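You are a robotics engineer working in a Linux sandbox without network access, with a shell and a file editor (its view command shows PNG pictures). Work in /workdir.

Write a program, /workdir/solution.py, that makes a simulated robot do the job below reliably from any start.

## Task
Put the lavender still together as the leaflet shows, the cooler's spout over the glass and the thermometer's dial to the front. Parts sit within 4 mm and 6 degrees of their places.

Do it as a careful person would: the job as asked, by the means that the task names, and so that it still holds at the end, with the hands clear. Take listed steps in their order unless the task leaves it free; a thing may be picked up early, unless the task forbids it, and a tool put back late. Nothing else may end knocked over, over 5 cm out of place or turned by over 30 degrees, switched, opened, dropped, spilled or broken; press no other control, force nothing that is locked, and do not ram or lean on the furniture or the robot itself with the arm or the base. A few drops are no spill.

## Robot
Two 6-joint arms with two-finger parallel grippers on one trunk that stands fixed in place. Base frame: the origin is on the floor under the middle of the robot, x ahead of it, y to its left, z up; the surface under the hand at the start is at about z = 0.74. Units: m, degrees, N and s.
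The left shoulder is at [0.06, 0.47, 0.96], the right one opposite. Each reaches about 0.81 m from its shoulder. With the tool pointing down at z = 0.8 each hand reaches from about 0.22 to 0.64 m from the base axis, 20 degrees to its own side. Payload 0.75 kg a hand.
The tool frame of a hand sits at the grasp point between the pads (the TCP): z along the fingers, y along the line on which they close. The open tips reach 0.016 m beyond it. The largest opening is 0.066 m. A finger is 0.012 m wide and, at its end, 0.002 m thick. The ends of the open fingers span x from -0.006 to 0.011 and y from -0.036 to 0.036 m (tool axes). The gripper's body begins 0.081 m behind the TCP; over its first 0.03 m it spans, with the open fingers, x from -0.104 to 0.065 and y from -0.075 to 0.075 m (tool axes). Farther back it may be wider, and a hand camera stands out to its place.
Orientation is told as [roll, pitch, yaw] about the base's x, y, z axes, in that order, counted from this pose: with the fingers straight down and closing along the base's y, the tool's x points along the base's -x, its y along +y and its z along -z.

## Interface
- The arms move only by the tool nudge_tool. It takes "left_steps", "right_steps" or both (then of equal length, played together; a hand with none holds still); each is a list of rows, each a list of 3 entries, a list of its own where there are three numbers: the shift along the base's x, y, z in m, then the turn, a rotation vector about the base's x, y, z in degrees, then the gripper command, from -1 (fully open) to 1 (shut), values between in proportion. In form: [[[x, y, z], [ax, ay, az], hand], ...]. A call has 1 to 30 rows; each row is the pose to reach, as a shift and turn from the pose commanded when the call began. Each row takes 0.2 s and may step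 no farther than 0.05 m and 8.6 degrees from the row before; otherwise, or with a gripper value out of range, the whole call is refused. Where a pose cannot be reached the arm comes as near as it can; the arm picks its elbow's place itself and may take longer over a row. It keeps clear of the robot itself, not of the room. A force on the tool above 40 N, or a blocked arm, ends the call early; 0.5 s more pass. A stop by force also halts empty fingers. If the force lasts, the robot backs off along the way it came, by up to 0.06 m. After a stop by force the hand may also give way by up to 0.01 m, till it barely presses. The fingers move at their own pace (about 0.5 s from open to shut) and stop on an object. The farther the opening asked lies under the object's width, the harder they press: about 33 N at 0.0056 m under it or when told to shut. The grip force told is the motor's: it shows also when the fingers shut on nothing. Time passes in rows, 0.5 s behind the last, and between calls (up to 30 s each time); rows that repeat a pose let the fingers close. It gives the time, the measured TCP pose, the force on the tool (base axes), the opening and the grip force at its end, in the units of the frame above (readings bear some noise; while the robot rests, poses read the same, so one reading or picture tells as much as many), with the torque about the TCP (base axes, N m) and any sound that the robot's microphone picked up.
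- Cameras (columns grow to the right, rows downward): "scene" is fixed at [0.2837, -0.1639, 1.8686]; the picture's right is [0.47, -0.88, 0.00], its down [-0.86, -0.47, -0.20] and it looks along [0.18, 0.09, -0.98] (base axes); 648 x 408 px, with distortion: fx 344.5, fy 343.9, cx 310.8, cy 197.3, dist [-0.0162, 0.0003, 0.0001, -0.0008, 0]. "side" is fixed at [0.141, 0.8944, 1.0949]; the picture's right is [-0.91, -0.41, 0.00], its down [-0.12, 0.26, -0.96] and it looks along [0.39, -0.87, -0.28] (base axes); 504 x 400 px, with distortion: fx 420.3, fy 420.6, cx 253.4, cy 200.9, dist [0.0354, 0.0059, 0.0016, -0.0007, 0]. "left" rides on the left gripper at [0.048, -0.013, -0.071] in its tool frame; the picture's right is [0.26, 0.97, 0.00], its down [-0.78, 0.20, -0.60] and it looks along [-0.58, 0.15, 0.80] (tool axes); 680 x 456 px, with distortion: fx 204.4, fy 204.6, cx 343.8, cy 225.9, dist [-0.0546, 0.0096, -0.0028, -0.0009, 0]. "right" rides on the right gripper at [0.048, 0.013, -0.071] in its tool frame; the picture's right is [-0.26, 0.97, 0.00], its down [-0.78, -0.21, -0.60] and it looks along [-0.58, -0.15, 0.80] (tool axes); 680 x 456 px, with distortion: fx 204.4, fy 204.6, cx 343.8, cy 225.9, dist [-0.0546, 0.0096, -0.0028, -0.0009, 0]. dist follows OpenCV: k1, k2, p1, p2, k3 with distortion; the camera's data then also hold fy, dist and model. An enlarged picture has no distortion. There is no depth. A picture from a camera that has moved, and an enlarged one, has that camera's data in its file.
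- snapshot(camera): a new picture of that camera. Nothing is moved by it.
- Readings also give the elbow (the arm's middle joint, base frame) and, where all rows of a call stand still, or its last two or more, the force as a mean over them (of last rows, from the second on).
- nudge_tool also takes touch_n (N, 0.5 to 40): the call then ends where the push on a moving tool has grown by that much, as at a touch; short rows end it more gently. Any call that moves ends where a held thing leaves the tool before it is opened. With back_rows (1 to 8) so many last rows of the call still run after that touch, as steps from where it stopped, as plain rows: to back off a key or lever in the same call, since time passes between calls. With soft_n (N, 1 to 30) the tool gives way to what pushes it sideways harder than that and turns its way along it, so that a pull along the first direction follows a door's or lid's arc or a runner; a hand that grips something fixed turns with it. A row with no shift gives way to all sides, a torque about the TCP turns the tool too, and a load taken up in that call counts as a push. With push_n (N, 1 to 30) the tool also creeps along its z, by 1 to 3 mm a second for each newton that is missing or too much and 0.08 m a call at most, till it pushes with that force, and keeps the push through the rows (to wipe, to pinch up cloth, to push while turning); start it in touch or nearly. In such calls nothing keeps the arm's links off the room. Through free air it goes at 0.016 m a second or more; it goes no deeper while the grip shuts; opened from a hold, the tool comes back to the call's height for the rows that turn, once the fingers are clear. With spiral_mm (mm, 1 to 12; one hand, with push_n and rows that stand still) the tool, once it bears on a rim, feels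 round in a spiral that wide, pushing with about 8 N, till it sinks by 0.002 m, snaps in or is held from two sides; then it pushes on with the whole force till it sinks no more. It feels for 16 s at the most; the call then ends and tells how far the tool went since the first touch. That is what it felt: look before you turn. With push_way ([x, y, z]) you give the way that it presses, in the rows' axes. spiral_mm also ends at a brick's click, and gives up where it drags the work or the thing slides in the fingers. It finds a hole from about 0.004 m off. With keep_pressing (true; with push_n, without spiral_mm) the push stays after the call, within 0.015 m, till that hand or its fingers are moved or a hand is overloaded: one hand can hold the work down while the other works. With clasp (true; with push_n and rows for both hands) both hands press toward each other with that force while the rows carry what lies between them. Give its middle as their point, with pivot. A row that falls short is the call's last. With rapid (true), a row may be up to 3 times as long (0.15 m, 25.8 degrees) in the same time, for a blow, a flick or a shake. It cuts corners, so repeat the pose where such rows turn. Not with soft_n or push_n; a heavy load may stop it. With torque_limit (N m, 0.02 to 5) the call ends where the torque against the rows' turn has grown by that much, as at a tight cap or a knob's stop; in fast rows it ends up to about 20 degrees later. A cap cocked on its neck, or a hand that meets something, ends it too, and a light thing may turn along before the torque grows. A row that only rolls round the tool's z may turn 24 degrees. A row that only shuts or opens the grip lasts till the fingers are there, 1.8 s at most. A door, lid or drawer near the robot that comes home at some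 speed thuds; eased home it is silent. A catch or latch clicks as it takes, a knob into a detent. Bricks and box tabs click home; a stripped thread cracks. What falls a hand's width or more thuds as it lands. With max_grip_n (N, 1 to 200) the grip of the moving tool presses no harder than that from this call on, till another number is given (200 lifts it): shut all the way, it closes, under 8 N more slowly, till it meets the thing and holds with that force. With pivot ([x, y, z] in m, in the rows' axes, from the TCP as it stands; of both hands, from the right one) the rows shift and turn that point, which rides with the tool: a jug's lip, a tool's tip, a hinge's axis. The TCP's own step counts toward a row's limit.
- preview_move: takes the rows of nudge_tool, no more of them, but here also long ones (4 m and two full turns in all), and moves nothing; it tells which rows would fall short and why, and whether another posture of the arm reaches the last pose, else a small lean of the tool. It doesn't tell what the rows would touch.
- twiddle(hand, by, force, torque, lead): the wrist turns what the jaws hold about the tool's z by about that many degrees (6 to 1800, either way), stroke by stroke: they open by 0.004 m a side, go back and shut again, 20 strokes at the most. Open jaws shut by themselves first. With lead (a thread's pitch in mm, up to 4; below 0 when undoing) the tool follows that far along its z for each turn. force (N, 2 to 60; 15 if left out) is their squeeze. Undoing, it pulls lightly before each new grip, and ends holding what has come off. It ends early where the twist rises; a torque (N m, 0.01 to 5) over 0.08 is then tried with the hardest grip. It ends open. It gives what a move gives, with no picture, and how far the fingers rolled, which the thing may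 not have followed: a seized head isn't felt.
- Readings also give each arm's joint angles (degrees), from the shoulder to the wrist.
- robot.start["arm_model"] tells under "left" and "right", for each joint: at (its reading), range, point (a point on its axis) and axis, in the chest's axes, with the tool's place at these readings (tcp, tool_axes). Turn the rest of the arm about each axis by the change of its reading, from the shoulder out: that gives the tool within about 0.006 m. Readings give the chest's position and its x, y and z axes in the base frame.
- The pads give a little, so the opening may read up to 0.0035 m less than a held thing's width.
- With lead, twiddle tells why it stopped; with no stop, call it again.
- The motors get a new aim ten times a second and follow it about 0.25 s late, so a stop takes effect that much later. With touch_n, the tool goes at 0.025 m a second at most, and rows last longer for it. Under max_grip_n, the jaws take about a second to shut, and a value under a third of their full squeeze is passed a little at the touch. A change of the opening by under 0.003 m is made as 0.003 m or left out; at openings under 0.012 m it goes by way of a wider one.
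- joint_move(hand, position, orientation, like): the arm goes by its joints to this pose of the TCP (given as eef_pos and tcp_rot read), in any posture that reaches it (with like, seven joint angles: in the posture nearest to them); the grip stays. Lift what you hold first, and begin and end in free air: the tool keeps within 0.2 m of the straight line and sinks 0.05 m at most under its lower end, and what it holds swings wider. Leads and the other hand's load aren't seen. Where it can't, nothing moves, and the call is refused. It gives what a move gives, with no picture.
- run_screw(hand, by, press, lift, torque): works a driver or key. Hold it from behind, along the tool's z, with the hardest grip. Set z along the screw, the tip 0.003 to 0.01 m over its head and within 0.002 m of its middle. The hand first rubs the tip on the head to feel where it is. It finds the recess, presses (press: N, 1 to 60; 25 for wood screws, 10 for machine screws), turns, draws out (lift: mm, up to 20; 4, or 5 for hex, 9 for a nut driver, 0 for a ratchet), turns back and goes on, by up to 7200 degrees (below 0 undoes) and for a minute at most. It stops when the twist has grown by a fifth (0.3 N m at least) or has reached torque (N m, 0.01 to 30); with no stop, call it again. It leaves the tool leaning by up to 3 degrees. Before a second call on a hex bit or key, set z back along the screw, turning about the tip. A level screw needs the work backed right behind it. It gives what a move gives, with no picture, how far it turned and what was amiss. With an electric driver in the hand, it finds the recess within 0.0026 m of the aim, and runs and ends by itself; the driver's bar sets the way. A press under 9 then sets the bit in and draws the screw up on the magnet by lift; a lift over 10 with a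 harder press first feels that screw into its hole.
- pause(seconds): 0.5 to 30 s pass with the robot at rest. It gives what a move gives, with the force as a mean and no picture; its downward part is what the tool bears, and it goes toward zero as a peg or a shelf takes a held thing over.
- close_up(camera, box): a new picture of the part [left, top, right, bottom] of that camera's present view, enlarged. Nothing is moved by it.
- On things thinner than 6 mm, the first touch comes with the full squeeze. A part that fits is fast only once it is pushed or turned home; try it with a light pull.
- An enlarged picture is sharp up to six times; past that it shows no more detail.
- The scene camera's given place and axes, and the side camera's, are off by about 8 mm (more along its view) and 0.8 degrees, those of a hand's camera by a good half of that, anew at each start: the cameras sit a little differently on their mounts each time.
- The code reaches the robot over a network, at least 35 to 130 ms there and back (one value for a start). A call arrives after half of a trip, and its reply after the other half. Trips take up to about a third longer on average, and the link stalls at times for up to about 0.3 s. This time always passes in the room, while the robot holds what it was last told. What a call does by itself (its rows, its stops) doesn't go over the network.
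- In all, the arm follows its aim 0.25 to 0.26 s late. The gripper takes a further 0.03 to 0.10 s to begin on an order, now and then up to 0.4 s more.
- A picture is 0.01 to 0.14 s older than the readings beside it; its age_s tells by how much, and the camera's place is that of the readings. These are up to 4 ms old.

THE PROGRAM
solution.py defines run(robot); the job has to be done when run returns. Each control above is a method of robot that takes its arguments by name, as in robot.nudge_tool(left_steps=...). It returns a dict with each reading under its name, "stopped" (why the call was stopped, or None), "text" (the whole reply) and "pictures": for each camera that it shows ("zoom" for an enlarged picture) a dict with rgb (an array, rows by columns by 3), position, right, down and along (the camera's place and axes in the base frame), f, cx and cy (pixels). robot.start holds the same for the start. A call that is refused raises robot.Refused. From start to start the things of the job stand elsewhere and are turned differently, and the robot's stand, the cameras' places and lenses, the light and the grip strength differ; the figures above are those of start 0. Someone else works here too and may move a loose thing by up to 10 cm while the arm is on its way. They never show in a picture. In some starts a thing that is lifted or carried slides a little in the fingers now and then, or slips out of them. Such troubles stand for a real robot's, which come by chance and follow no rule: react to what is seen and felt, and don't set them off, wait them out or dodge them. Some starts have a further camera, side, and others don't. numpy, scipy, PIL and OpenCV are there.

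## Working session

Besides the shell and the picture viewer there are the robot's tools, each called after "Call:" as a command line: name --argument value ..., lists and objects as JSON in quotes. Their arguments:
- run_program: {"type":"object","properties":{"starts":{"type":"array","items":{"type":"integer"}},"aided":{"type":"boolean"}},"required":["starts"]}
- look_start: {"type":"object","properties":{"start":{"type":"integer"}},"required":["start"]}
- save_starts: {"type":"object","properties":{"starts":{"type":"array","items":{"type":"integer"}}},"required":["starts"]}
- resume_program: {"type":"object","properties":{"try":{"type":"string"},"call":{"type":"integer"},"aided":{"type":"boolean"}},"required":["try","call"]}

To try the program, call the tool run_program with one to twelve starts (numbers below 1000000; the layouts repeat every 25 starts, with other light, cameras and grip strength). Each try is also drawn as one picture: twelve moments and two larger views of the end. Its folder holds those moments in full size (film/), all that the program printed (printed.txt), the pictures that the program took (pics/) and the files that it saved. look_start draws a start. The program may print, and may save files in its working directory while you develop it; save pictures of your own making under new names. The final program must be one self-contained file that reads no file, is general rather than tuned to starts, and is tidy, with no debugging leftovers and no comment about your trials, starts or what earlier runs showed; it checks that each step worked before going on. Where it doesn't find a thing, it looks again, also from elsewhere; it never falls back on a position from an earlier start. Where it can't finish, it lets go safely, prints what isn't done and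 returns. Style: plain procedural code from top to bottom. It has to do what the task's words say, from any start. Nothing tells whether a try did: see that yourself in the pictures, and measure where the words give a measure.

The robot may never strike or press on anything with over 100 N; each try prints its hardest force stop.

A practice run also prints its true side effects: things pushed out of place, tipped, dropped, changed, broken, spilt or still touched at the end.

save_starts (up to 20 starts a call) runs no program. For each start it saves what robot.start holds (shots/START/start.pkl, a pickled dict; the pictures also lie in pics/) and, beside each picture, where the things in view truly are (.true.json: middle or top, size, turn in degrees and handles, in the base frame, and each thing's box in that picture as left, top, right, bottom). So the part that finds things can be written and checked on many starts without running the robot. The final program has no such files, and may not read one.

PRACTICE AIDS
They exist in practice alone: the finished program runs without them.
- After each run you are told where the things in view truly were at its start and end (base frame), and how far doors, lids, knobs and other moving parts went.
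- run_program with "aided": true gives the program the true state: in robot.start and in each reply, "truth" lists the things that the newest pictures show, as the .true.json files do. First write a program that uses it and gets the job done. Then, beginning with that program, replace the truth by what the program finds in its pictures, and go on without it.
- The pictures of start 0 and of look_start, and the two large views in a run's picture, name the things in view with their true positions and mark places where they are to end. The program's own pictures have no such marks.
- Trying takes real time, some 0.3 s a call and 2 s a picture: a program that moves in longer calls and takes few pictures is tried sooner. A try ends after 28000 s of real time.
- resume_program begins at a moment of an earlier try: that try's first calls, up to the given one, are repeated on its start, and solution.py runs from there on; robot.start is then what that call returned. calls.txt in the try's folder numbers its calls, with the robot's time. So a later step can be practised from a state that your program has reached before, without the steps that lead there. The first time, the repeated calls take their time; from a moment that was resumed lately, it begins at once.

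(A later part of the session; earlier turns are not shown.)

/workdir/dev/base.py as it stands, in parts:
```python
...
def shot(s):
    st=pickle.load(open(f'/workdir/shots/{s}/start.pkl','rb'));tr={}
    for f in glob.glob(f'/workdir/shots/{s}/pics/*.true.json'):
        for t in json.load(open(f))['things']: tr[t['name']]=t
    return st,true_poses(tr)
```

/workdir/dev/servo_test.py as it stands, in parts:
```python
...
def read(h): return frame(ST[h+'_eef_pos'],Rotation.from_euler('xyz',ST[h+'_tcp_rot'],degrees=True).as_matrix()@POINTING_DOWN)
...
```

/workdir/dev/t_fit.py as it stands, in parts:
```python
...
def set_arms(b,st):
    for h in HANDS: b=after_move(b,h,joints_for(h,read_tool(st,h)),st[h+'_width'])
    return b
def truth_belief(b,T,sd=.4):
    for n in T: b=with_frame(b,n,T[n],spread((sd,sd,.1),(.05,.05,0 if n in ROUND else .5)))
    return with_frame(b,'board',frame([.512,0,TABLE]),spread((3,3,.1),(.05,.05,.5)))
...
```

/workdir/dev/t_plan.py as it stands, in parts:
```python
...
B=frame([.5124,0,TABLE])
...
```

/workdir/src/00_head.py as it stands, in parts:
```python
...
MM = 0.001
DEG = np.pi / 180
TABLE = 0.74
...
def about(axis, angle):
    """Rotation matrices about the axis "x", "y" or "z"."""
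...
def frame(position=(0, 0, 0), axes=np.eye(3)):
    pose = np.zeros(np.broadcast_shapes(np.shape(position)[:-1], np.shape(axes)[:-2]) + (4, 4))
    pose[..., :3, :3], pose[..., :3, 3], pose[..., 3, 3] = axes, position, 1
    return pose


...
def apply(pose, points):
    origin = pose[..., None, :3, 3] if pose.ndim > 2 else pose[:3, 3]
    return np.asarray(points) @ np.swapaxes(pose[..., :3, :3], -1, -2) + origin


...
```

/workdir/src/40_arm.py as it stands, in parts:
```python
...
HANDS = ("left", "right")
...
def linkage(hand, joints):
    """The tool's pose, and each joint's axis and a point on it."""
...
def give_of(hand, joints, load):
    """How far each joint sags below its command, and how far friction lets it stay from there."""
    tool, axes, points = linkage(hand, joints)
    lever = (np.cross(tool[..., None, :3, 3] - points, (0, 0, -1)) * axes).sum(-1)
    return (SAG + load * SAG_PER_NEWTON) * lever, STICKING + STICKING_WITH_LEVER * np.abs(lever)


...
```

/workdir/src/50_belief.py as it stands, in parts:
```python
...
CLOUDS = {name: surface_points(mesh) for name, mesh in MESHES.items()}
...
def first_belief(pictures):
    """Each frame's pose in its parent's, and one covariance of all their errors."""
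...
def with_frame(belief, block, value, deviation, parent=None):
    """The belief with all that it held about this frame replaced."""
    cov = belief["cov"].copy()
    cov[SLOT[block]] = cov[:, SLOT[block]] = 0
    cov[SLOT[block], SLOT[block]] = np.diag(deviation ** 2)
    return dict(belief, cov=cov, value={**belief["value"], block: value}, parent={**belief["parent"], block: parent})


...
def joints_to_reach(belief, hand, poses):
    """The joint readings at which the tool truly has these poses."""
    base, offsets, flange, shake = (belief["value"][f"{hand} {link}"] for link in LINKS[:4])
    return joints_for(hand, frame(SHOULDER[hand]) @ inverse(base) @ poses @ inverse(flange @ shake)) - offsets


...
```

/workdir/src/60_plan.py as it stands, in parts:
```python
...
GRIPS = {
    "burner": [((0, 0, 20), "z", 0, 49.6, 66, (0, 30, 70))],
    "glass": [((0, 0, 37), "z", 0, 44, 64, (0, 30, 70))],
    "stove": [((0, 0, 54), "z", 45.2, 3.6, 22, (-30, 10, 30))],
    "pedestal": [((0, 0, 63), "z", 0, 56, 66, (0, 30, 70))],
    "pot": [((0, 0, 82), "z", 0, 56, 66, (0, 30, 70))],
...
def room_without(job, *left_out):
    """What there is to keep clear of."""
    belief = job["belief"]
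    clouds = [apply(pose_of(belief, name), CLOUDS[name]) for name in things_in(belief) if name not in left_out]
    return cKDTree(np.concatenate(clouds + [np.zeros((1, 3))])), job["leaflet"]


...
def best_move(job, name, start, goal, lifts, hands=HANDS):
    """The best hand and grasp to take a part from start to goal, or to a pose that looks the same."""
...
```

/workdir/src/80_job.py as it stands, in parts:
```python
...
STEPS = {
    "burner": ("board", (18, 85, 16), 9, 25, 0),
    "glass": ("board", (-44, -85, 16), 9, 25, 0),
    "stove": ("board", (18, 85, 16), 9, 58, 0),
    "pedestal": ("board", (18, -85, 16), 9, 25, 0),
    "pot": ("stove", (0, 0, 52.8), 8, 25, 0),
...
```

View /workdir/runs/015_start0/film.png

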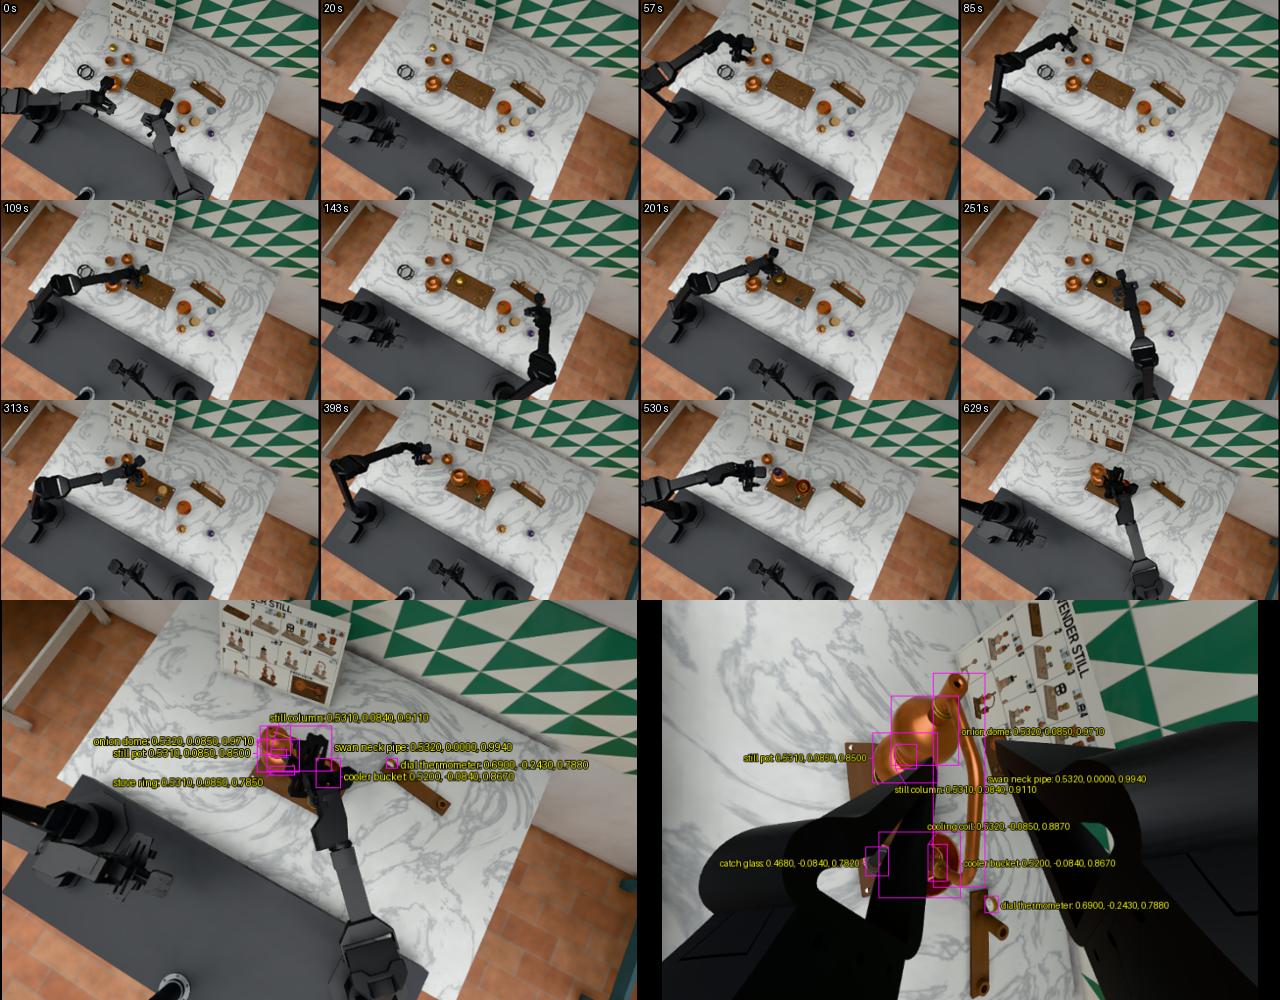

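```bash
cd /workdir && tail -32 runs/015_start0/log.txt | cut -c1-200; echo ======; tail -22 runs/015_start3/log.txt | cut -c1-400; echo =====; tail -8 runs/015_start11/log.txt | cut -c1-200; tail -5 runs/015_start3/calls.txt | cut -c1-300
```

```text
   settle 0: 0.9,-0.5 -> 0.9,-0.5  trim [0.0, 0.0, 0.0, 0.0, 0.0, 0.0]
   look113 right boa81:84 res69:84 pip159:82 dia30:64 | tool [-0.  -0.2 -0.3]
       pipe at [ 682.4 -288.8    0.3] tilt 0.1 yaw -8 | est-true [ 1.9  0.2 -0.6] foot 16 tilt 0 yaw -8.0
   glide miss [-0.1 -0.5  0.7] F [-6.8, 0.9, -0.5]
   settle 0: 0.5,0.7 -> 0.5,0.7  trim [0.0, 0.0, 0.0, 0.0, 0.0, 0.0]
   look114 right boa7:63 res71:88 pip189:82 dia33:62 | tool [-0.1 -0.2 -0. ]
       pipe at [ 682.4 -288.7    0.3] tilt 0.1 yaw -8 | est-true [ 1.9  0.3 -0.6] foot 16 tilt 0 yaw -8.0
   settle 0: 0.7,0.7 -> 0.7,0.7  trim [0.0, 0.0, 0.0, 0.0, 0.0, 0.0]
   opening 0.0 -> 11.5 force 33.1
   glide miss [-0.5  0.  -5.5] F [-4.5, 0.4, -1.6]
   look115 right boa77:65 res53:83 dia27:62 pip129:83 | tool [-2.   0.4 -0.2] inhand [ 0.6  0.7 -0.8] [-3.4 -1.   0. ]
       pipe at [ 687.1 -288.2   31.7] tilt 2.0 yaw -10 | est-true [-0.2  0.  -1.2] foot 46 tilt 3 yaw -11.0
[327 722s] put pipe
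   look116 right boa28:80 res42:86 sto1:46 pot14:63 col6:10 dom82:70 dia19:81 pip130:81 | tool [-0.1  0.4 -0.1] inhand [-0.1 -0.  -0.2] [-0.2  0.  -0. ]
       pipe at [536.3  85.4 207.1] tilt 0.2 yaw -1 | est-true [ 0.9 -0.3 -0.6] foot 223 tilt 0 yaw -1.0
   glide miss [-0.   1.2 -1.3] F [1.2, 0.9, -0.2]
   settle 0: 1.4,-1.3 -> 1.4,-1.3  trim [0.0, 0.0, 0.0, 0.0, 0.0, 0.0]
   look117 right boa28:82 res42:86 sto2:25 pot16:63 col7:6 dom81:65 dia19:79 pip131:82 | tool [-0.1  0.1 -0.1] inhand [-0. -0.  0.] [0.  0.  0.1]
       pipe at [533.   85.8 200.2] tilt 0.2 yaw -0 | est-true [ 0.8 -0.2 -0.8] foot 216 tilt 0 yaw 0.0
   glide miss [ 0.  1. -3.] F [4.5, 3.8, 0.8]
   settle 4: 1.2,-3.0 -> 0.6,-0.1  trim [0.03, -0.22, 0.2, 0.03, -0.07, -0.16]
   look118 right boa30:79 res45:86 sto2:34 pot17:62 col9:6 dom60:69 dia19:74 pip122:80 | tool [-0.2  0.2 -0.3] inhand [-0. -0.  0.] [-0.  0. -0.]
       pipe at [534.   84.8 187.2] tilt 0.1 yaw -0 | est-true [ 0.5 -0.3 -0.9] foot 203 tilt 0 yaw 0.0
   settle 5: 0.7,-0.3 -> 0.7,-0.2  trim [0.05, -0.26, -0.06, -0.1, 0.06, -0.04]
   glide miss [0.1 0.7 2.3] F [5.5, 5.7, 0.5]
   settle 2: 1.4,2.2 -> 1.6,1.8  trim [-0.0, -0.14, -0.21, -0.06, 0.39, -0.11]
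   look119 right boa34:78 res47:86 sto4:10 pot18:67 col13:9 dom43:77 dia21:76 pip113:82 | tool [-0.3  0.1 -0.4] inhand [ 0.   0.  -0.1] [-0.2  0.  -0.1]
       pipe at [532.9  84.6 173.8] tilt 0.3 yaw -0 | est-true [ 0.8 -0.4 -1.3] foot 190 tilt 1 yaw 0.0
   opening 32.0 -> 32.4 force 0.1
   glide miss [-1.2 -0.3  1.3] F [-5.4, -5.8, -4.1]
   look120 right boa30:79 res62:86 sto3:66 pot14:71 buc25:64 col12:10 coi5:62 dom38:74 pip119:83 dia18:77 | tool [ 0.4 -0.3  0.3]
       pipe at [532.9  84.4 173.9] tilt 0.1 yaw 0 | est-true [ 1.1 -0.5  0. ] foot 190 tilt 0 yaw 0.0
======
   look103 left boa118:61 res3:22 bur9:19 sto80:49 pot41:79 dom123:77 | tool [-0.2  0.1  0.2]
       dome at [582.4 260.9  -0.1] tilt 0.0 yaw -0 | est-true [ 1.5 -1.1 -0.2] foot 0 tilt 0 yaw -9.0
   glide miss [0.2 0.5 0.2] F [-1.4, 1.6, -0.1]
   settle 0: 0.5,0.2 -> 0.5,0.2  trim [0.0, 0.0, 0.0, 0.0, 0.0, 0.0]
   look104 left boa124:63 res5:49 bur9:29 gla2:2 sto81:43 pot26:78 dom142:78 pip1:19 | tool [-0.   0.1  0.1]
       dome at [582.6 261.1  -0.1] tilt 0.0 yaw -0 | est-true [ 1.6 -0.9 -0.2] foot 0 tilt 0 yaw -9.0
   glide miss [-0.7  0.2  0.1] F [-4.2, -0.4, -0.4]
   settle 0: 0.7,0.1 -> 0.7,0.1  trim [0.0, 0.0, 0.0, 0.0, 0.0, 0.0]
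   look105 left boa116:60 res4:52 bur8:58 gla2:85 sto80:46 pot4:7 dom156:78 pip3:20 | tool [-0.1  0.2  0. ]
       dome at [582.6 261.1  -0.1] tilt 0.0 yaw -0 | est-true [ 1.7 -0.9 -0.2] foot 0 tilt 0 yaw -9.0
   settle 0: 0.9,0.1 -> 0.9,0.1  trim [0.0, 0.0, 0.0, 0.0, 0.0, 0.0]
   opening 0.0 -> 21.2 force 33.1
   STOPPED nudge_tool stopped in row 7 (left hand): the held thing left the tool; the commanded pose is now the measured one | t: 524.8
left_eef_pos: [0.5845, 0.2654, 0.8596]
left_tcp_rot: [1.9, -35.8, -61.7]
left_contact_force: [3.8, -0.3, 1.0]
left_wrist_torque: [0.04, 0.21, -0.21]
left_width: 0.0
left_gripper_force: 24.2
left_joint angles: [12.7, 34.1, 0.0, 86.8, 40.8, 40.0, -75.9]
left_elbow: [0.2718, 0.422, 1.1748]
rig
=====
   find sieve True sieve at [ 503.6 -467.7   -0. ] tilt 0.0 yaw -0 | est-true [-1.4  2.3 -0.2] foot 0 tilt 0 yaw -3.0
   find glass True glass at [ 574.3 -469.    -0. ] tilt 0.0 yaw 0 | est-true [-0.7  2.  -0.1] foot 0 tilt 0 yaw 28.0
[15 42s] get_to_know right
[24 62s] get_to_know left
[33 83s] take burner
   plan left 2.9 az-20 t20 r0 -> az-40 t20 r0
   look22 left bur70:0 col42:88 dom35:80 | tool [-0.1 -0.7 -0.9]
       burner at [669.7 413.6   0. ] tilt 0.0 yaw -0 | est-true [-18.3  46.6  -0.5] foot 0 tilt 0 yaw 6.0
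280 520.3 s nudge_tool
281 520.4 s snapshot
282 522.4 s nudge_tool
283 524.8 s nudge_tool
284 529.0 s joint_move
```

```bash
cd /workdir && grep -E "take|put|foot|FAIL|plan" runs/015_start3/log.txt | awk '/take|put|plan|FAIL/{if(last)print last; last="";print;next}{last=$0}' | cut -c1-150 | tail -60; python3 - <<'E'
import pickle
L=pickle.load(open('/workdir/runs/015_start0/log.pkl','rb'))
for k,v in L['looks'][-1][-1].items(): print(k,v)
E
```

```text
   find glass True glass at [ 589.  -440.9   -0. ] tilt 0.0 yaw -0 | est-true [-2.  -6.9 -0.1] foot 0 tilt 0 yaw 7.0
[33 79s] take burner
   plan left 2.6 az-20 t20 r0 -> az-39 t20 r0
       burner at [647.7 434.7  27.9] tilt 0.6 yaw -0 | est-true [ 0.9 -1.3 -0.6] foot 27 tilt 1 yaw 12.0
[44 98s] put burner
       burner at [532.7  83.   24.9] tilt 0.1 yaw -20 | est-true [ 2.6 -0.9 -0.6] foot 24 tilt 0 yaw -11.0
   settle 2: 0.8,3.5 -> 0.8,2.5 FAIL trim [-0.01, 0.25, -0.07, -0.06, -0.2, 0.02]
       burner at [533.   82.4  16.4] tilt 0.1 yaw -20 | est-true [ 3.  -1.6 -0.1] foot 16 tilt 0 yaw -11.0
[58 127s] take glass
   plan right 0.6 az29 t15 r0 -> az40 t15 r0
       glass at [ 597.2 -435.5   31. ] tilt 0.2 yaw 0 | est-true [ 6.1 -0.5 -0. ] foot 31 tilt 0 yaw 7.0
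[69 149s] put glass
       glass at [472.1 -86.4  16.3] tilt 0.2 yaw 10 | est-true [ 3.1 -2.3  0.3] foot 16 tilt 0 yaw 17.0
[83 179s] take stove
   plan left 0.8 az18 t5 r0 -> az10 t5 r0
       stove at [429.9 454.9  31.9] tilt 0.5 yaw 9 | est-true [ 1.2 -2.  -0.2] foot 32 tilt 1 yaw 8.0
[95 202s] put stove
       stove at [532.2  83.1  16.3] tilt 0.2 yaw 0 | est-true [ 2.3 -0.8  0.2] foot 16 tilt 0 yaw 0.0
[107 234s] take pedestal
   plan right 0.6 az19 t20 r0 -> az30 t20 r0
       pedestal at [ 610.  -356.5   31.7] tilt 0.3 yaw 0 | est-true [ 3.9 -0.7  0.2] foot 32 tilt 0 yaw 2.0
[124 263s] put pedestal
       pedestal at [534.  -86.6  15.8] tilt 1.2 yaw 10 | est-true [ 3.3 -2.   0.3] foot 16 tilt 0 yaw 7.0
[136 291s] take pot
   plan left 1.3 az35 t20 r0 -> az-39 t20 r0
       pot at [394.3 248.8  30.5] tilt 0.3 yaw 74 | est-true [ 0.3 -2.5  0.5] foot 29 tilt 1 yaw 75.0
[146 315s] put pot
       pot at [532.2  82.9  66.5] tilt 0.4 yaw 0 | est-true [ 1.9 -1.8  0.5] foot 66 tilt 0 yaw 0.0
[163 356s] take bucket
   plan right 0.5 az46 t20 r0 -> az60 t20 r0
       bucket at [ 538.1 -231.9   27. ] tilt 1.9 yaw -11 | est-true [ 4.  -2.5 -0.2] foot 25 tilt 2 yaw -12.0
[175 381s] put bucket
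       bucket at [533.  -87.2  85.6] tilt 0.0 yaw 1 | est-true [ 3.5 -2.3  1.1] foot 85 tilt 0 yaw 0.0
[190 414s] take column
   plan left 0.8 az-60 t24 r0 -> az-49 t25 r0
       column at [547.3 389.   29.7] tilt 0.7 yaw -0 | est-true [ 0.5 -1.8 -0.3] foot 30 tilt 1 yaw -11.0
[200 437s] put column
       column at [532.1  83.2 146.5] tilt 0.2 yaw 10 | est-true [ 2.  -1.9  0.5] foot 146 tilt 0 yaw -1.0
[212 464s] take coil
   plan right 1.3 az-30 t29 r0 -> az20 t30 r0
       coil at [ 423.7 -365.    32.5] tilt 0.3 yaw -50 | est-true [ 4.8 -2.3 -0. ] foot 33 tilt 0 yaw -6.0
[222 487s] put coil
       coil at [532.  -87.1  96.4] tilt 0.5 yaw 0 | est-true [ 2.7 -1.4  1.9] foot 95 tilt 0 yaw 40.0
[240 532s] take sieve
   plan right 2.9 az89 t59 r0 -> az60 t60 r0
       sieve at [ 444.7 -457.    32.7] tilt 1.8 yaw -0 | est-true [ 4.8 -3.  -0.5] foot 32 tilt 0 yaw 27.0
[252 553s] put sieve
       sieve at [532.3  83.5 154.3] tilt 0.4 yaw -30 | est-true [ 3.5 -0.4 -0.9] foot 155 tilt 0 yaw -3.0
[274 602s] take dome
   plan left 0.8 az-60 t34 r0 -> az-49 t35 r0
burner {'name': 'spirit burner', 'centre': [0.531, 0.084, 0.777], 'size': [0.05, 0.05, 0.042], 'yaw': -123.0, 'tilt': 0, 'foot_top_z': [0.756, 0.798], 'call': 349}
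stove {'name': 'stove ring', 'centre': [0.531, 0.085, 0.785], 'size': [0.094, 0.094, 0.058], 'yaw': -90.0, 'tilt': 0, 'foot_top_z': [0.756, 0.814], 'call': 349}
pot {'name': 'still pot', 'centre': [0.531, 0.085, 0.85], 'size': [0.146, 0.109, 0.088], 'yaw': 90.0, 'tilt': 0, 'foot_top_z': [0.806, 0.894], 'call': 349}
column {'name': 'still column', 'centre': [0.531, 0.084, 0.911], 'size': [0.056, 0.055, 0.05], 'yaw': -81.0, 'tilt': 0, 'foot_top_z': [0.886, 0.936], 'call': 349}
sieve {'name': 'lavender sieve', 'centre': [0.53, 0.083, 0.926], 'size': [0.047, 0.047, 0.062], 'yaw': -151.0, 'tilt': 0, 'foot_top_z': [0.895, 0.957], 'call': 349}
dome {'name': 'onion dome', 'centre': [0.532, 0.085, 0.971], 'size': [0.084, 0.084, 0.086], 'yaw': -102.0, 'tilt': 0, 'foot_top_z': [0.928, 1.014], 'call': 349}
glass {'name': 'catch glass', 'centre': [0.468, -0.084, 0.782], 'size': [0.044, 0.044, 0.052], 'yaw': -82.0, 'tilt': 0, 'foot_top_z': [0.756, 0.808], 'call': 349}
pedestal {'name': 'cooler pedestal', 'centre': [0.531, -0.084, 0.793], 'size': [0.056, 0.056, 0.075], 'yaw': -110.0, 'tilt': 0, 'foot_top_z': [0.756, 0.831], 'call': 349}
bucket {'name': 'cooler bucket', 'centre': [0.52, -0.084, 0.867], 'size': [0.088, 0.109, 0.085], 'yaw': -90.0, 'tilt': 0, 'foot_top_z': [0.825, 0.91], 'call': 349}
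coil {'name': 'cooling coil', 'centre': [0.532, -0.085, 0.887], 'size': [0.055, 0.055, 0.105], 'yaw': -98.0, 'tilt': 0, 'foot_top_z': [0.835, 0.94], 'call': 349}
pipe {'name': 'swan neck pipe', 'centre': [0.532, 0.0, 0.994], 'size': [0.192, 0.022, 0.129], 'yaw': -90.0, 'tilt': 0, 'foot_top_z': [0.93, 1.059], 'call': 349}
dial {'name': 'dial thermometer', 'centre': [0.69, -0.243, 0.788], 'size': [0.032, 0.012, 0.057], 'yaw': -100.0, 'tilt': 1, 'foot_top_z': [0.76, 0.817], 'call': 349}
pipe rest {'name': 'pipe rest', 'centre': [0.672, -0.355, 0.79], 'size': [0.255, 0.052, 0.1], 'yaw': -99.0, 'tilt': 0, 'foot_top_z': [0.74, 0.84], 'call': 327}
leaflet {'name': 'leaflet', 'centre': [0.854, 0.257, 0.873], 'size': [0.42, 0.193, 0.265], 'yaw': -82.0, 'tilt': 0, 'foot_top_z': [0.74, 1.005], 'call': 316}
```

```bash
cd /workdir
cat > dev/t_servo.py <<'E'
exec(open('/workdir/dev/base.py').read())
rows=[]
for f in sys.argv[1:]:
    for hand,held,cmds,q,F,call in pickle.load(open(f,'rb'))['servo']:
        if len(cmds)<3: continue
        sag,band=give_of(hand,q,0)
        tool,axes,points=linkage(hand,q)
        lever=(np.cross(tool[None,:3,3]-points,(0,0,-1))*axes).sum(-1)
        lead=(cmds[-2]-cmds[-1])/band
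        rows.append((hand,held,len(cmds),lead,(q-cmds[-1]-sag)/DEG,band/DEG,lever,call))
for j in range(6):
    print('joint',j+1)
    for held in [None]+list(STEPS):
        o=[]
        for s in (-1,1):
            e=[r[4][j] for r in rows if r[1]==held and r[2]==4 and r[3][j]*s>0.6]
            o.append('%+.2f±%.2f(%d)'%(np.mean(e),np.std(e),len(e)) if e else '-')
        if held is None or j in(1,2,4): print('  ',held,o,'lever %.2f'%np.mean([r[6][j] for r in rows if r[1]==held] or [0]))
E
python3 dev/t_servo.py runs/015_start0/log.pkl runs/015_start3/log.pkl runs/014_start0/log.pkl; cat dev/sagfit.py
```

```text
joint 1
   None ['+0.03±0.10(41)', '-0.01±0.12(47)'] lever 0.00
joint 2
   None ['+0.16±0.22(52)', '-0.01±0.15(87)'] lever 0.49
   burner ['+0.59±0.05(3)', '-0.04±0.20(12)'] lever 0.61
   glass ['+0.48±0.16(3)', '+0.01±0.16(12)'] lever 0.56
   stove ['+0.48±0.06(2)', '+0.01±0.10(8)'] lever 0.54
   pedestal ['+0.34±0.09(2)', '+0.05±0.24(7)'] lever 0.59
   pot ['+0.64±0.11(2)', '+0.25±0.08(6)'] lever 0.59
   bucket ['+0.46±0.30(4)', '+0.18±0.14(6)'] lever 0.59
   column ['+0.40±0.10(2)', '-0.01±0.24(4)'] lever 0.59
   coil ['+0.44±0.24(5)', '+0.25±0.12(4)'] lever 0.59
   sieve ['+0.35±0.44(4)', '+0.01±0.19(5)'] lever 0.70
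   dome ['+0.32±0.17(3)', '-'] lever 0.61
   pipe ['+0.30±0.11(4)', '-'] lever 0.67
   dial ['-', '-'] lever 0.00
joint 3
   None ['-0.06±0.25(55)', '+0.01±0.16(66)'] lever 0.30
   burner ['+0.00±0.11(3)', '+0.07±0.19(8)'] lever 0.34
   glass ['-0.07±0.23(4)', '+0.13±0.22(10)'] lever 0.31
   stove ['+0.07±0.16(2)', '+0.29±0.27(8)'] lever 0.30
   pedestal ['-0.00±0.04(2)', '+0.03±0.46(8)'] lever 0.34
   pot ['+0.18±0.13(2)', '+0.16±0.20(7)'] lever 0.36
   bucket ['-0.04±0.06(2)', '+0.16±0.26(8)'] lever 0.35
   column ['+0.18±0.05(2)', '-0.02±0.37(8)'] lever 0.37
   coil ['+0.14±0.10(2)', '-0.17±0.17(7)'] lever 0.37
   sieve ['-0.63±0.51(2)', '-0.15±0.58(11)'] lever 0.43
   dome ['+0.08±0.00(1)', '+0.15±0.21(4)'] lever 0.41
   pipe ['+0.03±0.00(1)', '+0.08±0.22(4)'] lever 0.45
   dial ['-', '-'] lever 0.00
joint 4
   None ['+0.09±0.20(45)', '-0.09±0.16(47)'] lever -0.00
joint 5
   None ['+0.06±0.20(70)', '+0.04±0.18(66)'] lever 0.03
   burner ['+0.18±0.16(12)', '-0.03±0.01(3)'] lever 0.07
   glass ['-0.03±0.23(11)', '-0.03±0.12(3)'] lever 0.05
   stove ['+0.00±0.21(8)', '+0.09±0.11(2)'] lever 0.01
   pedestal ['+0.10±0.25(8)', '-0.04±0.14(2)'] lever 0.06
   pot ['+0.16±0.17(7)', '+0.07±0.00(2)'] lever 0.07
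   bucket ['+0.01±0.26(8)', '+0.03±0.06(2)'] lever 0.05
   column ['+0.16±0.24(8)', '+0.05±0.09(2)'] lever 0.07
   coil ['+0.13±0.24(7)', '-0.03±0.11(2)'] lever 0.07
   sieve ['+0.16±0.46(10)', '+0.18±0.31(4)'] lever 0.13
   dome ['+0.02±0.17(4)', '-0.18±0.00(1)'] lever 0.11
   pipe ['-0.27±0.20(4)', '-0.03±0.00(1)'] lever 0.14
   dial ['-', '-'] lever 0.00
joint 6
   None ['+0.10±0.25(56)', '-0.07±0.25(55)'] lever -0.00
exec(open('dev/kinerr.py').read().split("if __name__")[0])
def lev(h,q):
    a,o=axes(h,q);p,R=fk(h,q)
    L=lambda c,n:(np.cross(c-o,[0,0,-1.])*a).sum(1)*(np.arange(6)<n)
    return np.array([L(o[2],2),L(o[3],3),L(p,6)]).T
X=[];Y=[];S=[]
for s in (0,4,7):
    for r in pickle.load(open(f'runs/009_start{s}/ident.pkl','rb')):
        if r[0]=='move' and r[1]<6: X.append(lev(r[2],r[3]));Y.append((r[5]-r[3])/DEG);S.append(np.where(abs(r[5]-r[4])>.5*DEG,np.sign(r[5]-r[4]),0))
X,Y,S=map(np.array,(X,Y,S))
for j in range(6):
    m=S[:,j]!=0
    for cols in ([0,1,2],[1,2],[2]):
        A=np.c_[X[m,j][:,cols],-S[m,j],-S[m,j]*abs(X[m,j,2])]
        x=np.linalg.lstsq(A,Y[m,j],rcond=1e-4)[0];print(j+1,cols,x,'res',(Y[m,j]-A@x).std().round(3))
```

```bash
cd /workdir && ls runs/015_start0/pics | tail -6; cat dev/t_dial.py; python3 - <<'E'
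import cv2,glob
fs=sorted(glob.glob('/workdir/runs/015_start0/pics/*right*.png'))[-6:]
ims=[cv2.imread(f) for f in (fs[0],fs[1],fs[3],fs[5])]
import numpy as np
cv2.imwrite('/workdir/v/a.png',np.vstack([np.hstack(ims[:2]),np.hstack(ims[2:])]))
E
```

```text
381_right.json
381_right.png
391_right.json
391_right.png
394_right.json
394_right.png
exec(open('dev/t_plan.py').read().split("for s in [")[0])
f=lambda a,h='right':'az%4d t%3d r%3d q%s'%(np.arctan2(a[1,2],a[0,2])/DEG,np.arccos(-a[2,2])/DEG,np.arcsin(a[2,1])/DEG,np.round(joints_to_reach(job['belief'],h,a)/DEG).astype(int))
FP=surface_points(FINGER_MESHES[1],.006)
az,ti,ro=(g.ravel()*DEG for g in np.meshgrid(np.arange(-40,91,5),np.arange(20,91,5),np.arange(-180,180,15)))
AX=aimed(az,ti)@about('z',ro)
for s in [int(a) for a in sys.argv[1:]]:
  st,T=shot(s);out=[]
  for late in (0,1):
    b=set_arms(truth_belief(first_belief(st['pictures']),T),st)
    job={'belief':b,'leaflet':.7,'held':{h:None for h in HANDS}}
    for n,(x,y,z,l) in GO.items():
        if n!='dial' and (late or n not in ('pipe',)): job['belief']=with_frame(job['belief'],n,B@frame(np.array([x,y,z])*MM),np.zeros(6)) if late else without(job['belief'],n)
    room=room_without(job,'dial');c=apply(T['dial'],[0,0,.0608])
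    G=frame(c-AX@np.array([.005,0,.009]),AX);cl=AX[:,:,1]@T['dial'][:3,:3];al=np.arccos(abs(cl[:,0]))/DEG
    k=strain(joints_to_reach(job['belief'],'right',G));k=np.maximum(k,strain(joints_to_reach(job['belief'],'right',shifted(G,UP*.03))))
    for nm,ok in (('rim',al>84),('obl',al>55),('face',al<30)):
        I=np.flatnonzero(ok&(k<3.5)&(abs(cl[:,2])<.75))
        if not len(I): out.append('%s: -'%nm);continue
        w=.0318*np.sin(al[I]*DEG)+.012*np.cos(al[I]*DEG)+.008
        body=gaps(room,balls_at(G[I],hand_balls('right',0)[2*len(FINGER_BALLS):])).min(1)
        I,w=I[body>.008],w[body>.008]
        if not len(I): out.append('%s: body'%nm);continue
        P=FP+(w/2)[:,None,None]*np.array([0,1,0]);P=np.concatenate([P,P*(1,-1,1)],1)
        gp=room[0].query(P@AX[I].transpose(0,2,1)+G[I,None,:3,3],distance_upper_bound=.03)[0].min(1)
        j=np.argmax(np.minimum(gp,.012)-.001*k[I]);out.append('%s: %.0f'%(nm,gp[j]/MM)+(' a%d %s'%(al[I[j]],f(G[I[j]])) if late else ''))
  print(s,T['dial'][:2,3],int(yaw_of(T['dial'])/DEG),' | '.join(out),flush=True)
```

View /workdir/v/a.png

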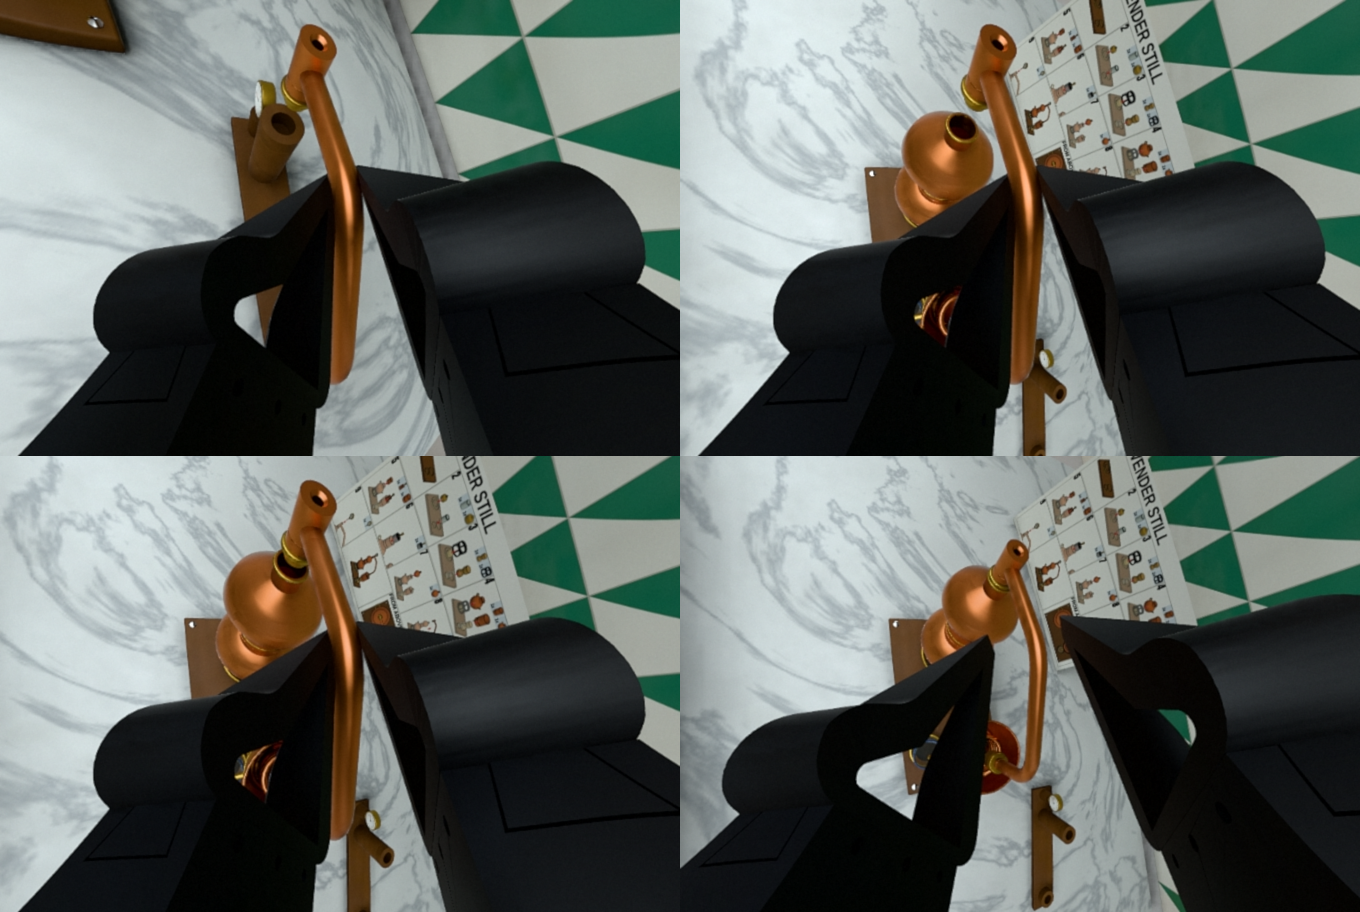

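```bash
cd /workdir && cat dev/t_plan.py dev/t_fit.py | head -50; cat > dev/t_stage.py <<'E'
exec(open('dev/t_plan.py').read().split("for s in [")[0])
GO={'burner':(18,85,16),'glass':(-44,-85,16),'stove':(18,85,16),'pedestal':(18,-85,16),'pot':(18,85,66),'bucket':(18,-85,85),'column':(18,85,146),'coil':(18,-85,95),'sieve':(18,85,155),'dome':(18,85,188),'pipe':(18,85,174),'dial':(18,85,267.6)}
f=lambda a,h:'az%4d t%3d r%3d q%s'%(np.arctan2(a[1,2],a[0,2])/DEG,np.arccos(-a[2,2])/DEG,np.arcsin(a[2,1])/DEG,np.round(joints_to_reach(job['belief'],h,a)/DEG).astype(int))
GRIPS['rest']=[((0,0,88),'z',0,32,52,(0,35,70))]
st,T=shot(5)
b=set_arms(truth_belief(first_belief(st['pictures']),T),st)
job={'belief':b,'leaflet':.7,'held':{h:None for h in HANDS}}
for n,p in GO.items():
    if n!='dial': job['belief']=with_frame(job['belief'],n,B@frame(np.array(p)*MM),np.zeros(6))
goal=B@frame(np.array(GO['dial'])*MM)
b0=job['belief']
for x in (.3,.34):
  for y in (-.1,-.03,.04):
    for yaw in (-30,-15,0,15,30):
        R=frame((x,y,TABLE),about('z',yaw*DEG))
        job['belief']=b0
        cl=apply(R,CLOUDS['rest']);g=room_without(job,'rest','dial')[0].query(cl)[0].min()
        m0=best_move(job,'rest',T['rest'],R,(.01,.01),['right'])
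        job['belief']=with_frame(b0,'rest',R,np.zeros(6))
        D=R@frame((0,.046,0))
        m=best_move(job,'dial',D,goal,(.035,.046),['left'])
        print(x,y,yaw,'gap %.0f xmin %.2f'%(g/MM,cl[:,0].min()),'rest %.1f'%m0['cost'],'dial %.1f'%m['cost'],(f(D@m['grasp'],'left')+' -> '+f(goal@m['grasp'],'left')) if 'grasp' in m else '')
E
python3 dev/t_stage.py
```

```text
exec(open('dev/t_fit.py').read().split("if __name__")[0])
B=frame([.5124,0,TABLE])
GO={'burner':(18,85,16,25),'glass':(-44,-85,16,25),'stove':(18,85,16,55),'pedestal':(18,-85,16,25),'pot':(18,85,68.8,25),'bucket':(18,-85,87,25),'column':(18,85,149.5,25),'coil':(18,-85,99,88),'sieve':(18,85,159.5,55),'dome':(18,85,192.3,42),'pipe':(18,85,178,28),'dial':(18,85,272,35)}
for s in [int(a) for a in sys.argv[1:]]:
    st,T=shot(s);b=set_arms(truth_belief(first_belief(st['pictures']),T),st)
    far=max(apply(T[n],CLOUDS[n])[:,0].max() for n in T if T[n][1,3]>0)
    job={'belief':b,'leaflet':max(.7,far+.02),'held':{h:None for h in HANDS}}
    for n,(x,y,z,l) in GO.items():
        goal=B@frame(np.array([x,y,z])*MM);t=time.time()
        m=best_move(job,n,T[n],goal,(.03,l*MM))
        if np.isfinite(m['cost']):
            a,c=T[n]@m['grasp'],m['goal']@m['grasp'];f=lambda a:'az%4d t%3d r%3d q%s'%(np.arctan2(a[1,2],a[0,2])/DEG,np.arccos(-a[2,2])/DEG,np.arcsin(a[2,1])/DEG,np.round(joints_to_reach(job['belief'],m['hand'],a)/DEG).astype(int))
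            print(s,'%-8s'%n,m['hand'][0],'%.1f'%m['cost'],'flip' if a[2,0]>0.01 else '',f(a),'->',f(c),'%.1fs'%(time.time()-t))
        else: print(s,n,'NONE')
        job['belief']=with_frame(job['belief'],n,goal,np.zeros(6))
exec(open('dev/base.py').read())
def set_arms(b,st):
    for h in HANDS: b=after_move(b,h,joints_for(h,read_tool(st,h)),st[h+'_width'])
    return b
def truth_belief(b,T,sd=.4):
    for n in T: b=with_frame(b,n,T[n],spread((sd,sd,.1),(.05,.05,0 if n in ROUND else .5)))
    return with_frame(b,'board',frame([.512,0,TABLE]),spread((3,3,.1),(.05,.05,.5)))
if __name__=='__main__':
  for s in (0,10,4):
    truth,OUT=pickle.load(open(f'runs/008_start{s}/data.pkl','rb'));T=true_poses(truth)
    T0,cams,Q=pickle.load(open(f'dev/loc{s}.pkl','rb'))
    b=first_belief({r['cam']:r['pics'][0][1] for r in OUT});b=truth_belief(b,T);tabs={}
    for i,r in enumerate(OUT):
        c=r['cam'];P=r['pics'][0][1]
        if c not in tabs: tabs[c]=colour_table(colour_cast(P))
        P=prepare(dict(P,camera=c),tabs[c]);b=set_arms(b,r['st']);t=time.time()
        pre=pose_of(b,c+' camera')
        if c in HANDS: b,qf=fitted(b,P,[f'{c} finger {k}' for k in (-1,1)])
        else: qf={}
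        b,q=fitted(b,P,things_in(b))
        post=pose_of(b,c+' camera');d=inverse(cams[i])@post;d0=inverse(pre)@post
        print(s,i,c,r['tag'],'%.2fs'%(time.time()-t),'step %.1f %.2f'%(np.linalg.norm(d0[:3,3])/MM,np.linalg.norm(turn_of(d0[:3,:3]))/DEG),'vs loc %.1f %.2f'%(np.linalg.norm(d[:3,3])/MM,np.linalg.norm(turn_of(d[:3,:3]))/DEG),' '.join('%.2f'%v[1] for v in qf.values()),'|',' '.join('%s%d:%d'%(n[:3],v[0],v[1]*100) for n,v in q.items()))
    break
0.3 -0.1 -30 gap 78 xmin 0.18 rest 2.0 dial 4.9 az -60 t 35 r-20 q[-64  40  89   8  16 -46] -> az -30 t 35 r-20 q[-41  28  55   7  62 -48]
0.3 -0.1 -15 gap 90 xmin 0.22 rest 2.1 dial 6.5 az -51 t 31 r 19 q[-68  39  88  22  24 105] -> az -36 t 31 r 19 q[-41  30  51   2  68 135]
0.3 -0.1 0 gap 104 xmin 0.27 rest 2.3 dial 6.1 az -36 t 31 r 19 q[-72  41  85  35  33  77] -> az -36 t 31 r 19 q[-41  30  51   2  68 135]
0.3 -0.1 15 gap 86 xmin 0.26 rest 2.8 dial 7.1 az -21 t 31 r-20 q[ -75   44   79   37   44 -119] -> az -36 t 31 r-20 q[-40  31  48   2  69 -45]
0.3 -0.1 30 gap 60 xmin 0.25 rest 2.9 dial 7.4 az  -6 t 31 r-20 q[ -78   48   69   36   57 -131] -> az -36 t 31 r-20 q[-40  31  48   2  69 -45]
0.3 -0.03 -30 gap 78 xmin 0.18 rest 2.0 dial 5.8 az -83 t 35 r-30 q[-54  33 103 -54  21  17] -> az -53 t 35 r-30 q[-36  29  54 -12  64 -39]
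0.3 -0.03 -15 gap 90 xmin 0.22 rest 1.9 dial 7.4 az -51 t 31 r 19 q[-64  30 106  28  15 101] -> az -36 t 31 r 19 q[-41  30  51   2  68 135]
0.3 -0.03 0 gap 104 xmin 0.27 rest 2.0 dial 6.3 az -36 t 31 r 19 q[-69  31 104  45  24  68] -> az -36 t 31 r 19 q[-41  30  51   2  68 135]
0.3 -0.03 15 gap 68 xmin 0.26 rest 2.3 dial 7.2 az -21 t 31 r-20 q[ -73   33   99   45   35 -127] -> az -36 t 31 r-20 q[-40  31  48   2  69 -45]
0.3 -0.03 30 gap 25 xmin 0.25 rest 2.9 dial 7.4 az  -6 t 31 r-20 q[ -76   37   92   42   48 -139] -> az -36 t 31 r-20 q[-40  31  48   2  69 -45]
0.3 0.04 -30 gap 78 xmin 0.18 rest 2.0 dial 5.9 az -83 t 35 r-30 q[-47  26 116 -69  22  39] -> az -53 t 35 r-30 q[-36  29  54 -12  64 -39]
0.3 0.04 -15 gap 90 xmin 0.22 rest 1.8 dial 7.9 az -76 t 33 r-30 q[-51  24 119 -65  15  20] -> az -61 t 33 r-30 q[-34  33  46 -15  72 -38]
0.3 0.04 0 gap 104 xmin 0.27 rest 1.8 dial 7.0 az -36 t 31 r 19 q[-65  23 120  60  17  55] -> az -36 t 31 r 19 q[-41  30  51   2  68 135]
0.3 0.04 15 gap 55 xmin 0.26 rest 2.0 dial 7.6 az -21 t 31 r-20 q[ -70   25  116   56   28 -137] -> az -36 t 31 r-20 q[-40  31  48   2  69 -45]
0.3 0.04 30 gap 11 xmin 0.25 rest 2.3 dial 7.6 az  -6 t 31 r-20 q[ -74   28  110   49   40 -146] -> az -36 t 31 r-20 q[-40  31  48   2  69 -45]
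0.34 -0.1 -30 gap 38 xmin 0.22 rest 1.9 dial 4.6 az -60 t 35 r-20 q[-60  42  83  -1  19 -35] -> az -30 t 35 r-20 q[-41  28  55   7  62 -48]
0.34 -0.1 -15 gap 50 xmin 0.26 rest 2.0 dial 4.3 az -24 t 45 r-10 q[ -71   45   83   65   35 -111] -> az  -9 t 45 r-10 q[-48  26  62  32  57 -61]
0.34 -0.1 0 gap 64 xmin 0.31 rest 2.2 dial 4.4 az -30 t 35 r-20 q[ -69   43   81   41   33 -105] -> az -30 t 35 r-20 q[-41  28  55   7  62 -48]
0.34 -0.1 15 gap 47 xmin 0.30 rest 2.8 dial 4.9 az -15 t 35 r-20 q[ -73   47   74   42   46 -120] -> az -30 t 35 r-20 q[-41  28  55   7  62 -48]
0.34 -0.1 30 gap 26 xmin 0.29 rest 2.8 dial 7.2 az  -6 t 31 r-20 q[ -74   50   65   35   57 -126] -> az -36 t 31 r-20 q[-40  31  48   2  69 -45]
0.34 -0.03 -30 gap 38 xmin 0.22 rest 1.8 dial 5.5 az -66 t 31 r-20 q[-54  35  97 -20  19 -12] -> az -36 t 31 r-20 q[-40  31  48   2  69 -45]
0.34 -0.03 -15 gap 50 xmin 0.26 rest 1.8 dial 4.6 az -24 t 45 r-10 q[ -68   36  102   81   30 -127] -> az  -9 t 45 r-10 q[-48  26  62  32  57 -61]
0.34 -0.03 0 gap 64 xmin 0.31 rest 1.9 dial 4.8 az -30 t 35 r-20 q[ -66   34  100   53   25 -116] -> az -30 t 35 r-20 q[-41  28  55   7  62 -48]
0.34 -0.03 15 gap 30 xmin 0.30 rest 2.2 dial 5.0 az -15 t 35 r-20 q[ -70   36   95   51   38 -129] -> az -30 t 35 r-20 q[-41  28  55   7  62 -48]
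0.34 -0.03 30 gap 1 xmin 0.29 rest 2.8 dial 7.1 az  16 t 36 r-10 q[ -74   46   76   41   65 -127] -> az -13 t 36 r-10 q[-45  31  50  19  68 -51]
0.34 0.04 -30 gap 38 xmin 0.22 rest 1.9 dial 5.6 az -83 t 35 r-30 q[-43  29 109 -61  26  34] -> az -53 t 35 r-30 q[-36  29  54 -12  64 -39]
0.34 0.04 -15 gap 50 xmin 0.26 rest 1.7 dial 5.3 az -24 t 45 r-10 q[ -64   28  118  100   27 -145] -> az  -9 t 45 r-10 q[-48  26  62  32  57 -61]
0.34 0.04 0 gap 64 xmin 0.31 rest 1.7 dial 5.6 az -26 t 39 r-20 q[ -64   27  117   84   23 -146] -> az -26 t 39 r-20 q[-43  25  61  13  56 -53]
0.34 0.04 15 gap 15 xmin 0.30 rest 1.8 dial 5.4 az -15 t 35 r-20 q[ -67   28  112   62   31 -139] -> az -30 t 35 r-20 q[-41  28  55   7  62 -48]
0.34 0.04 30 gap 1 xmin 0.29 rest 2.1 dial 7.0 az  18 t 41 r-10 q[ -73   38   95   49   60 -138] -> az -11 t 41 r-10 q[-47  28  57  25  62 -55]
```

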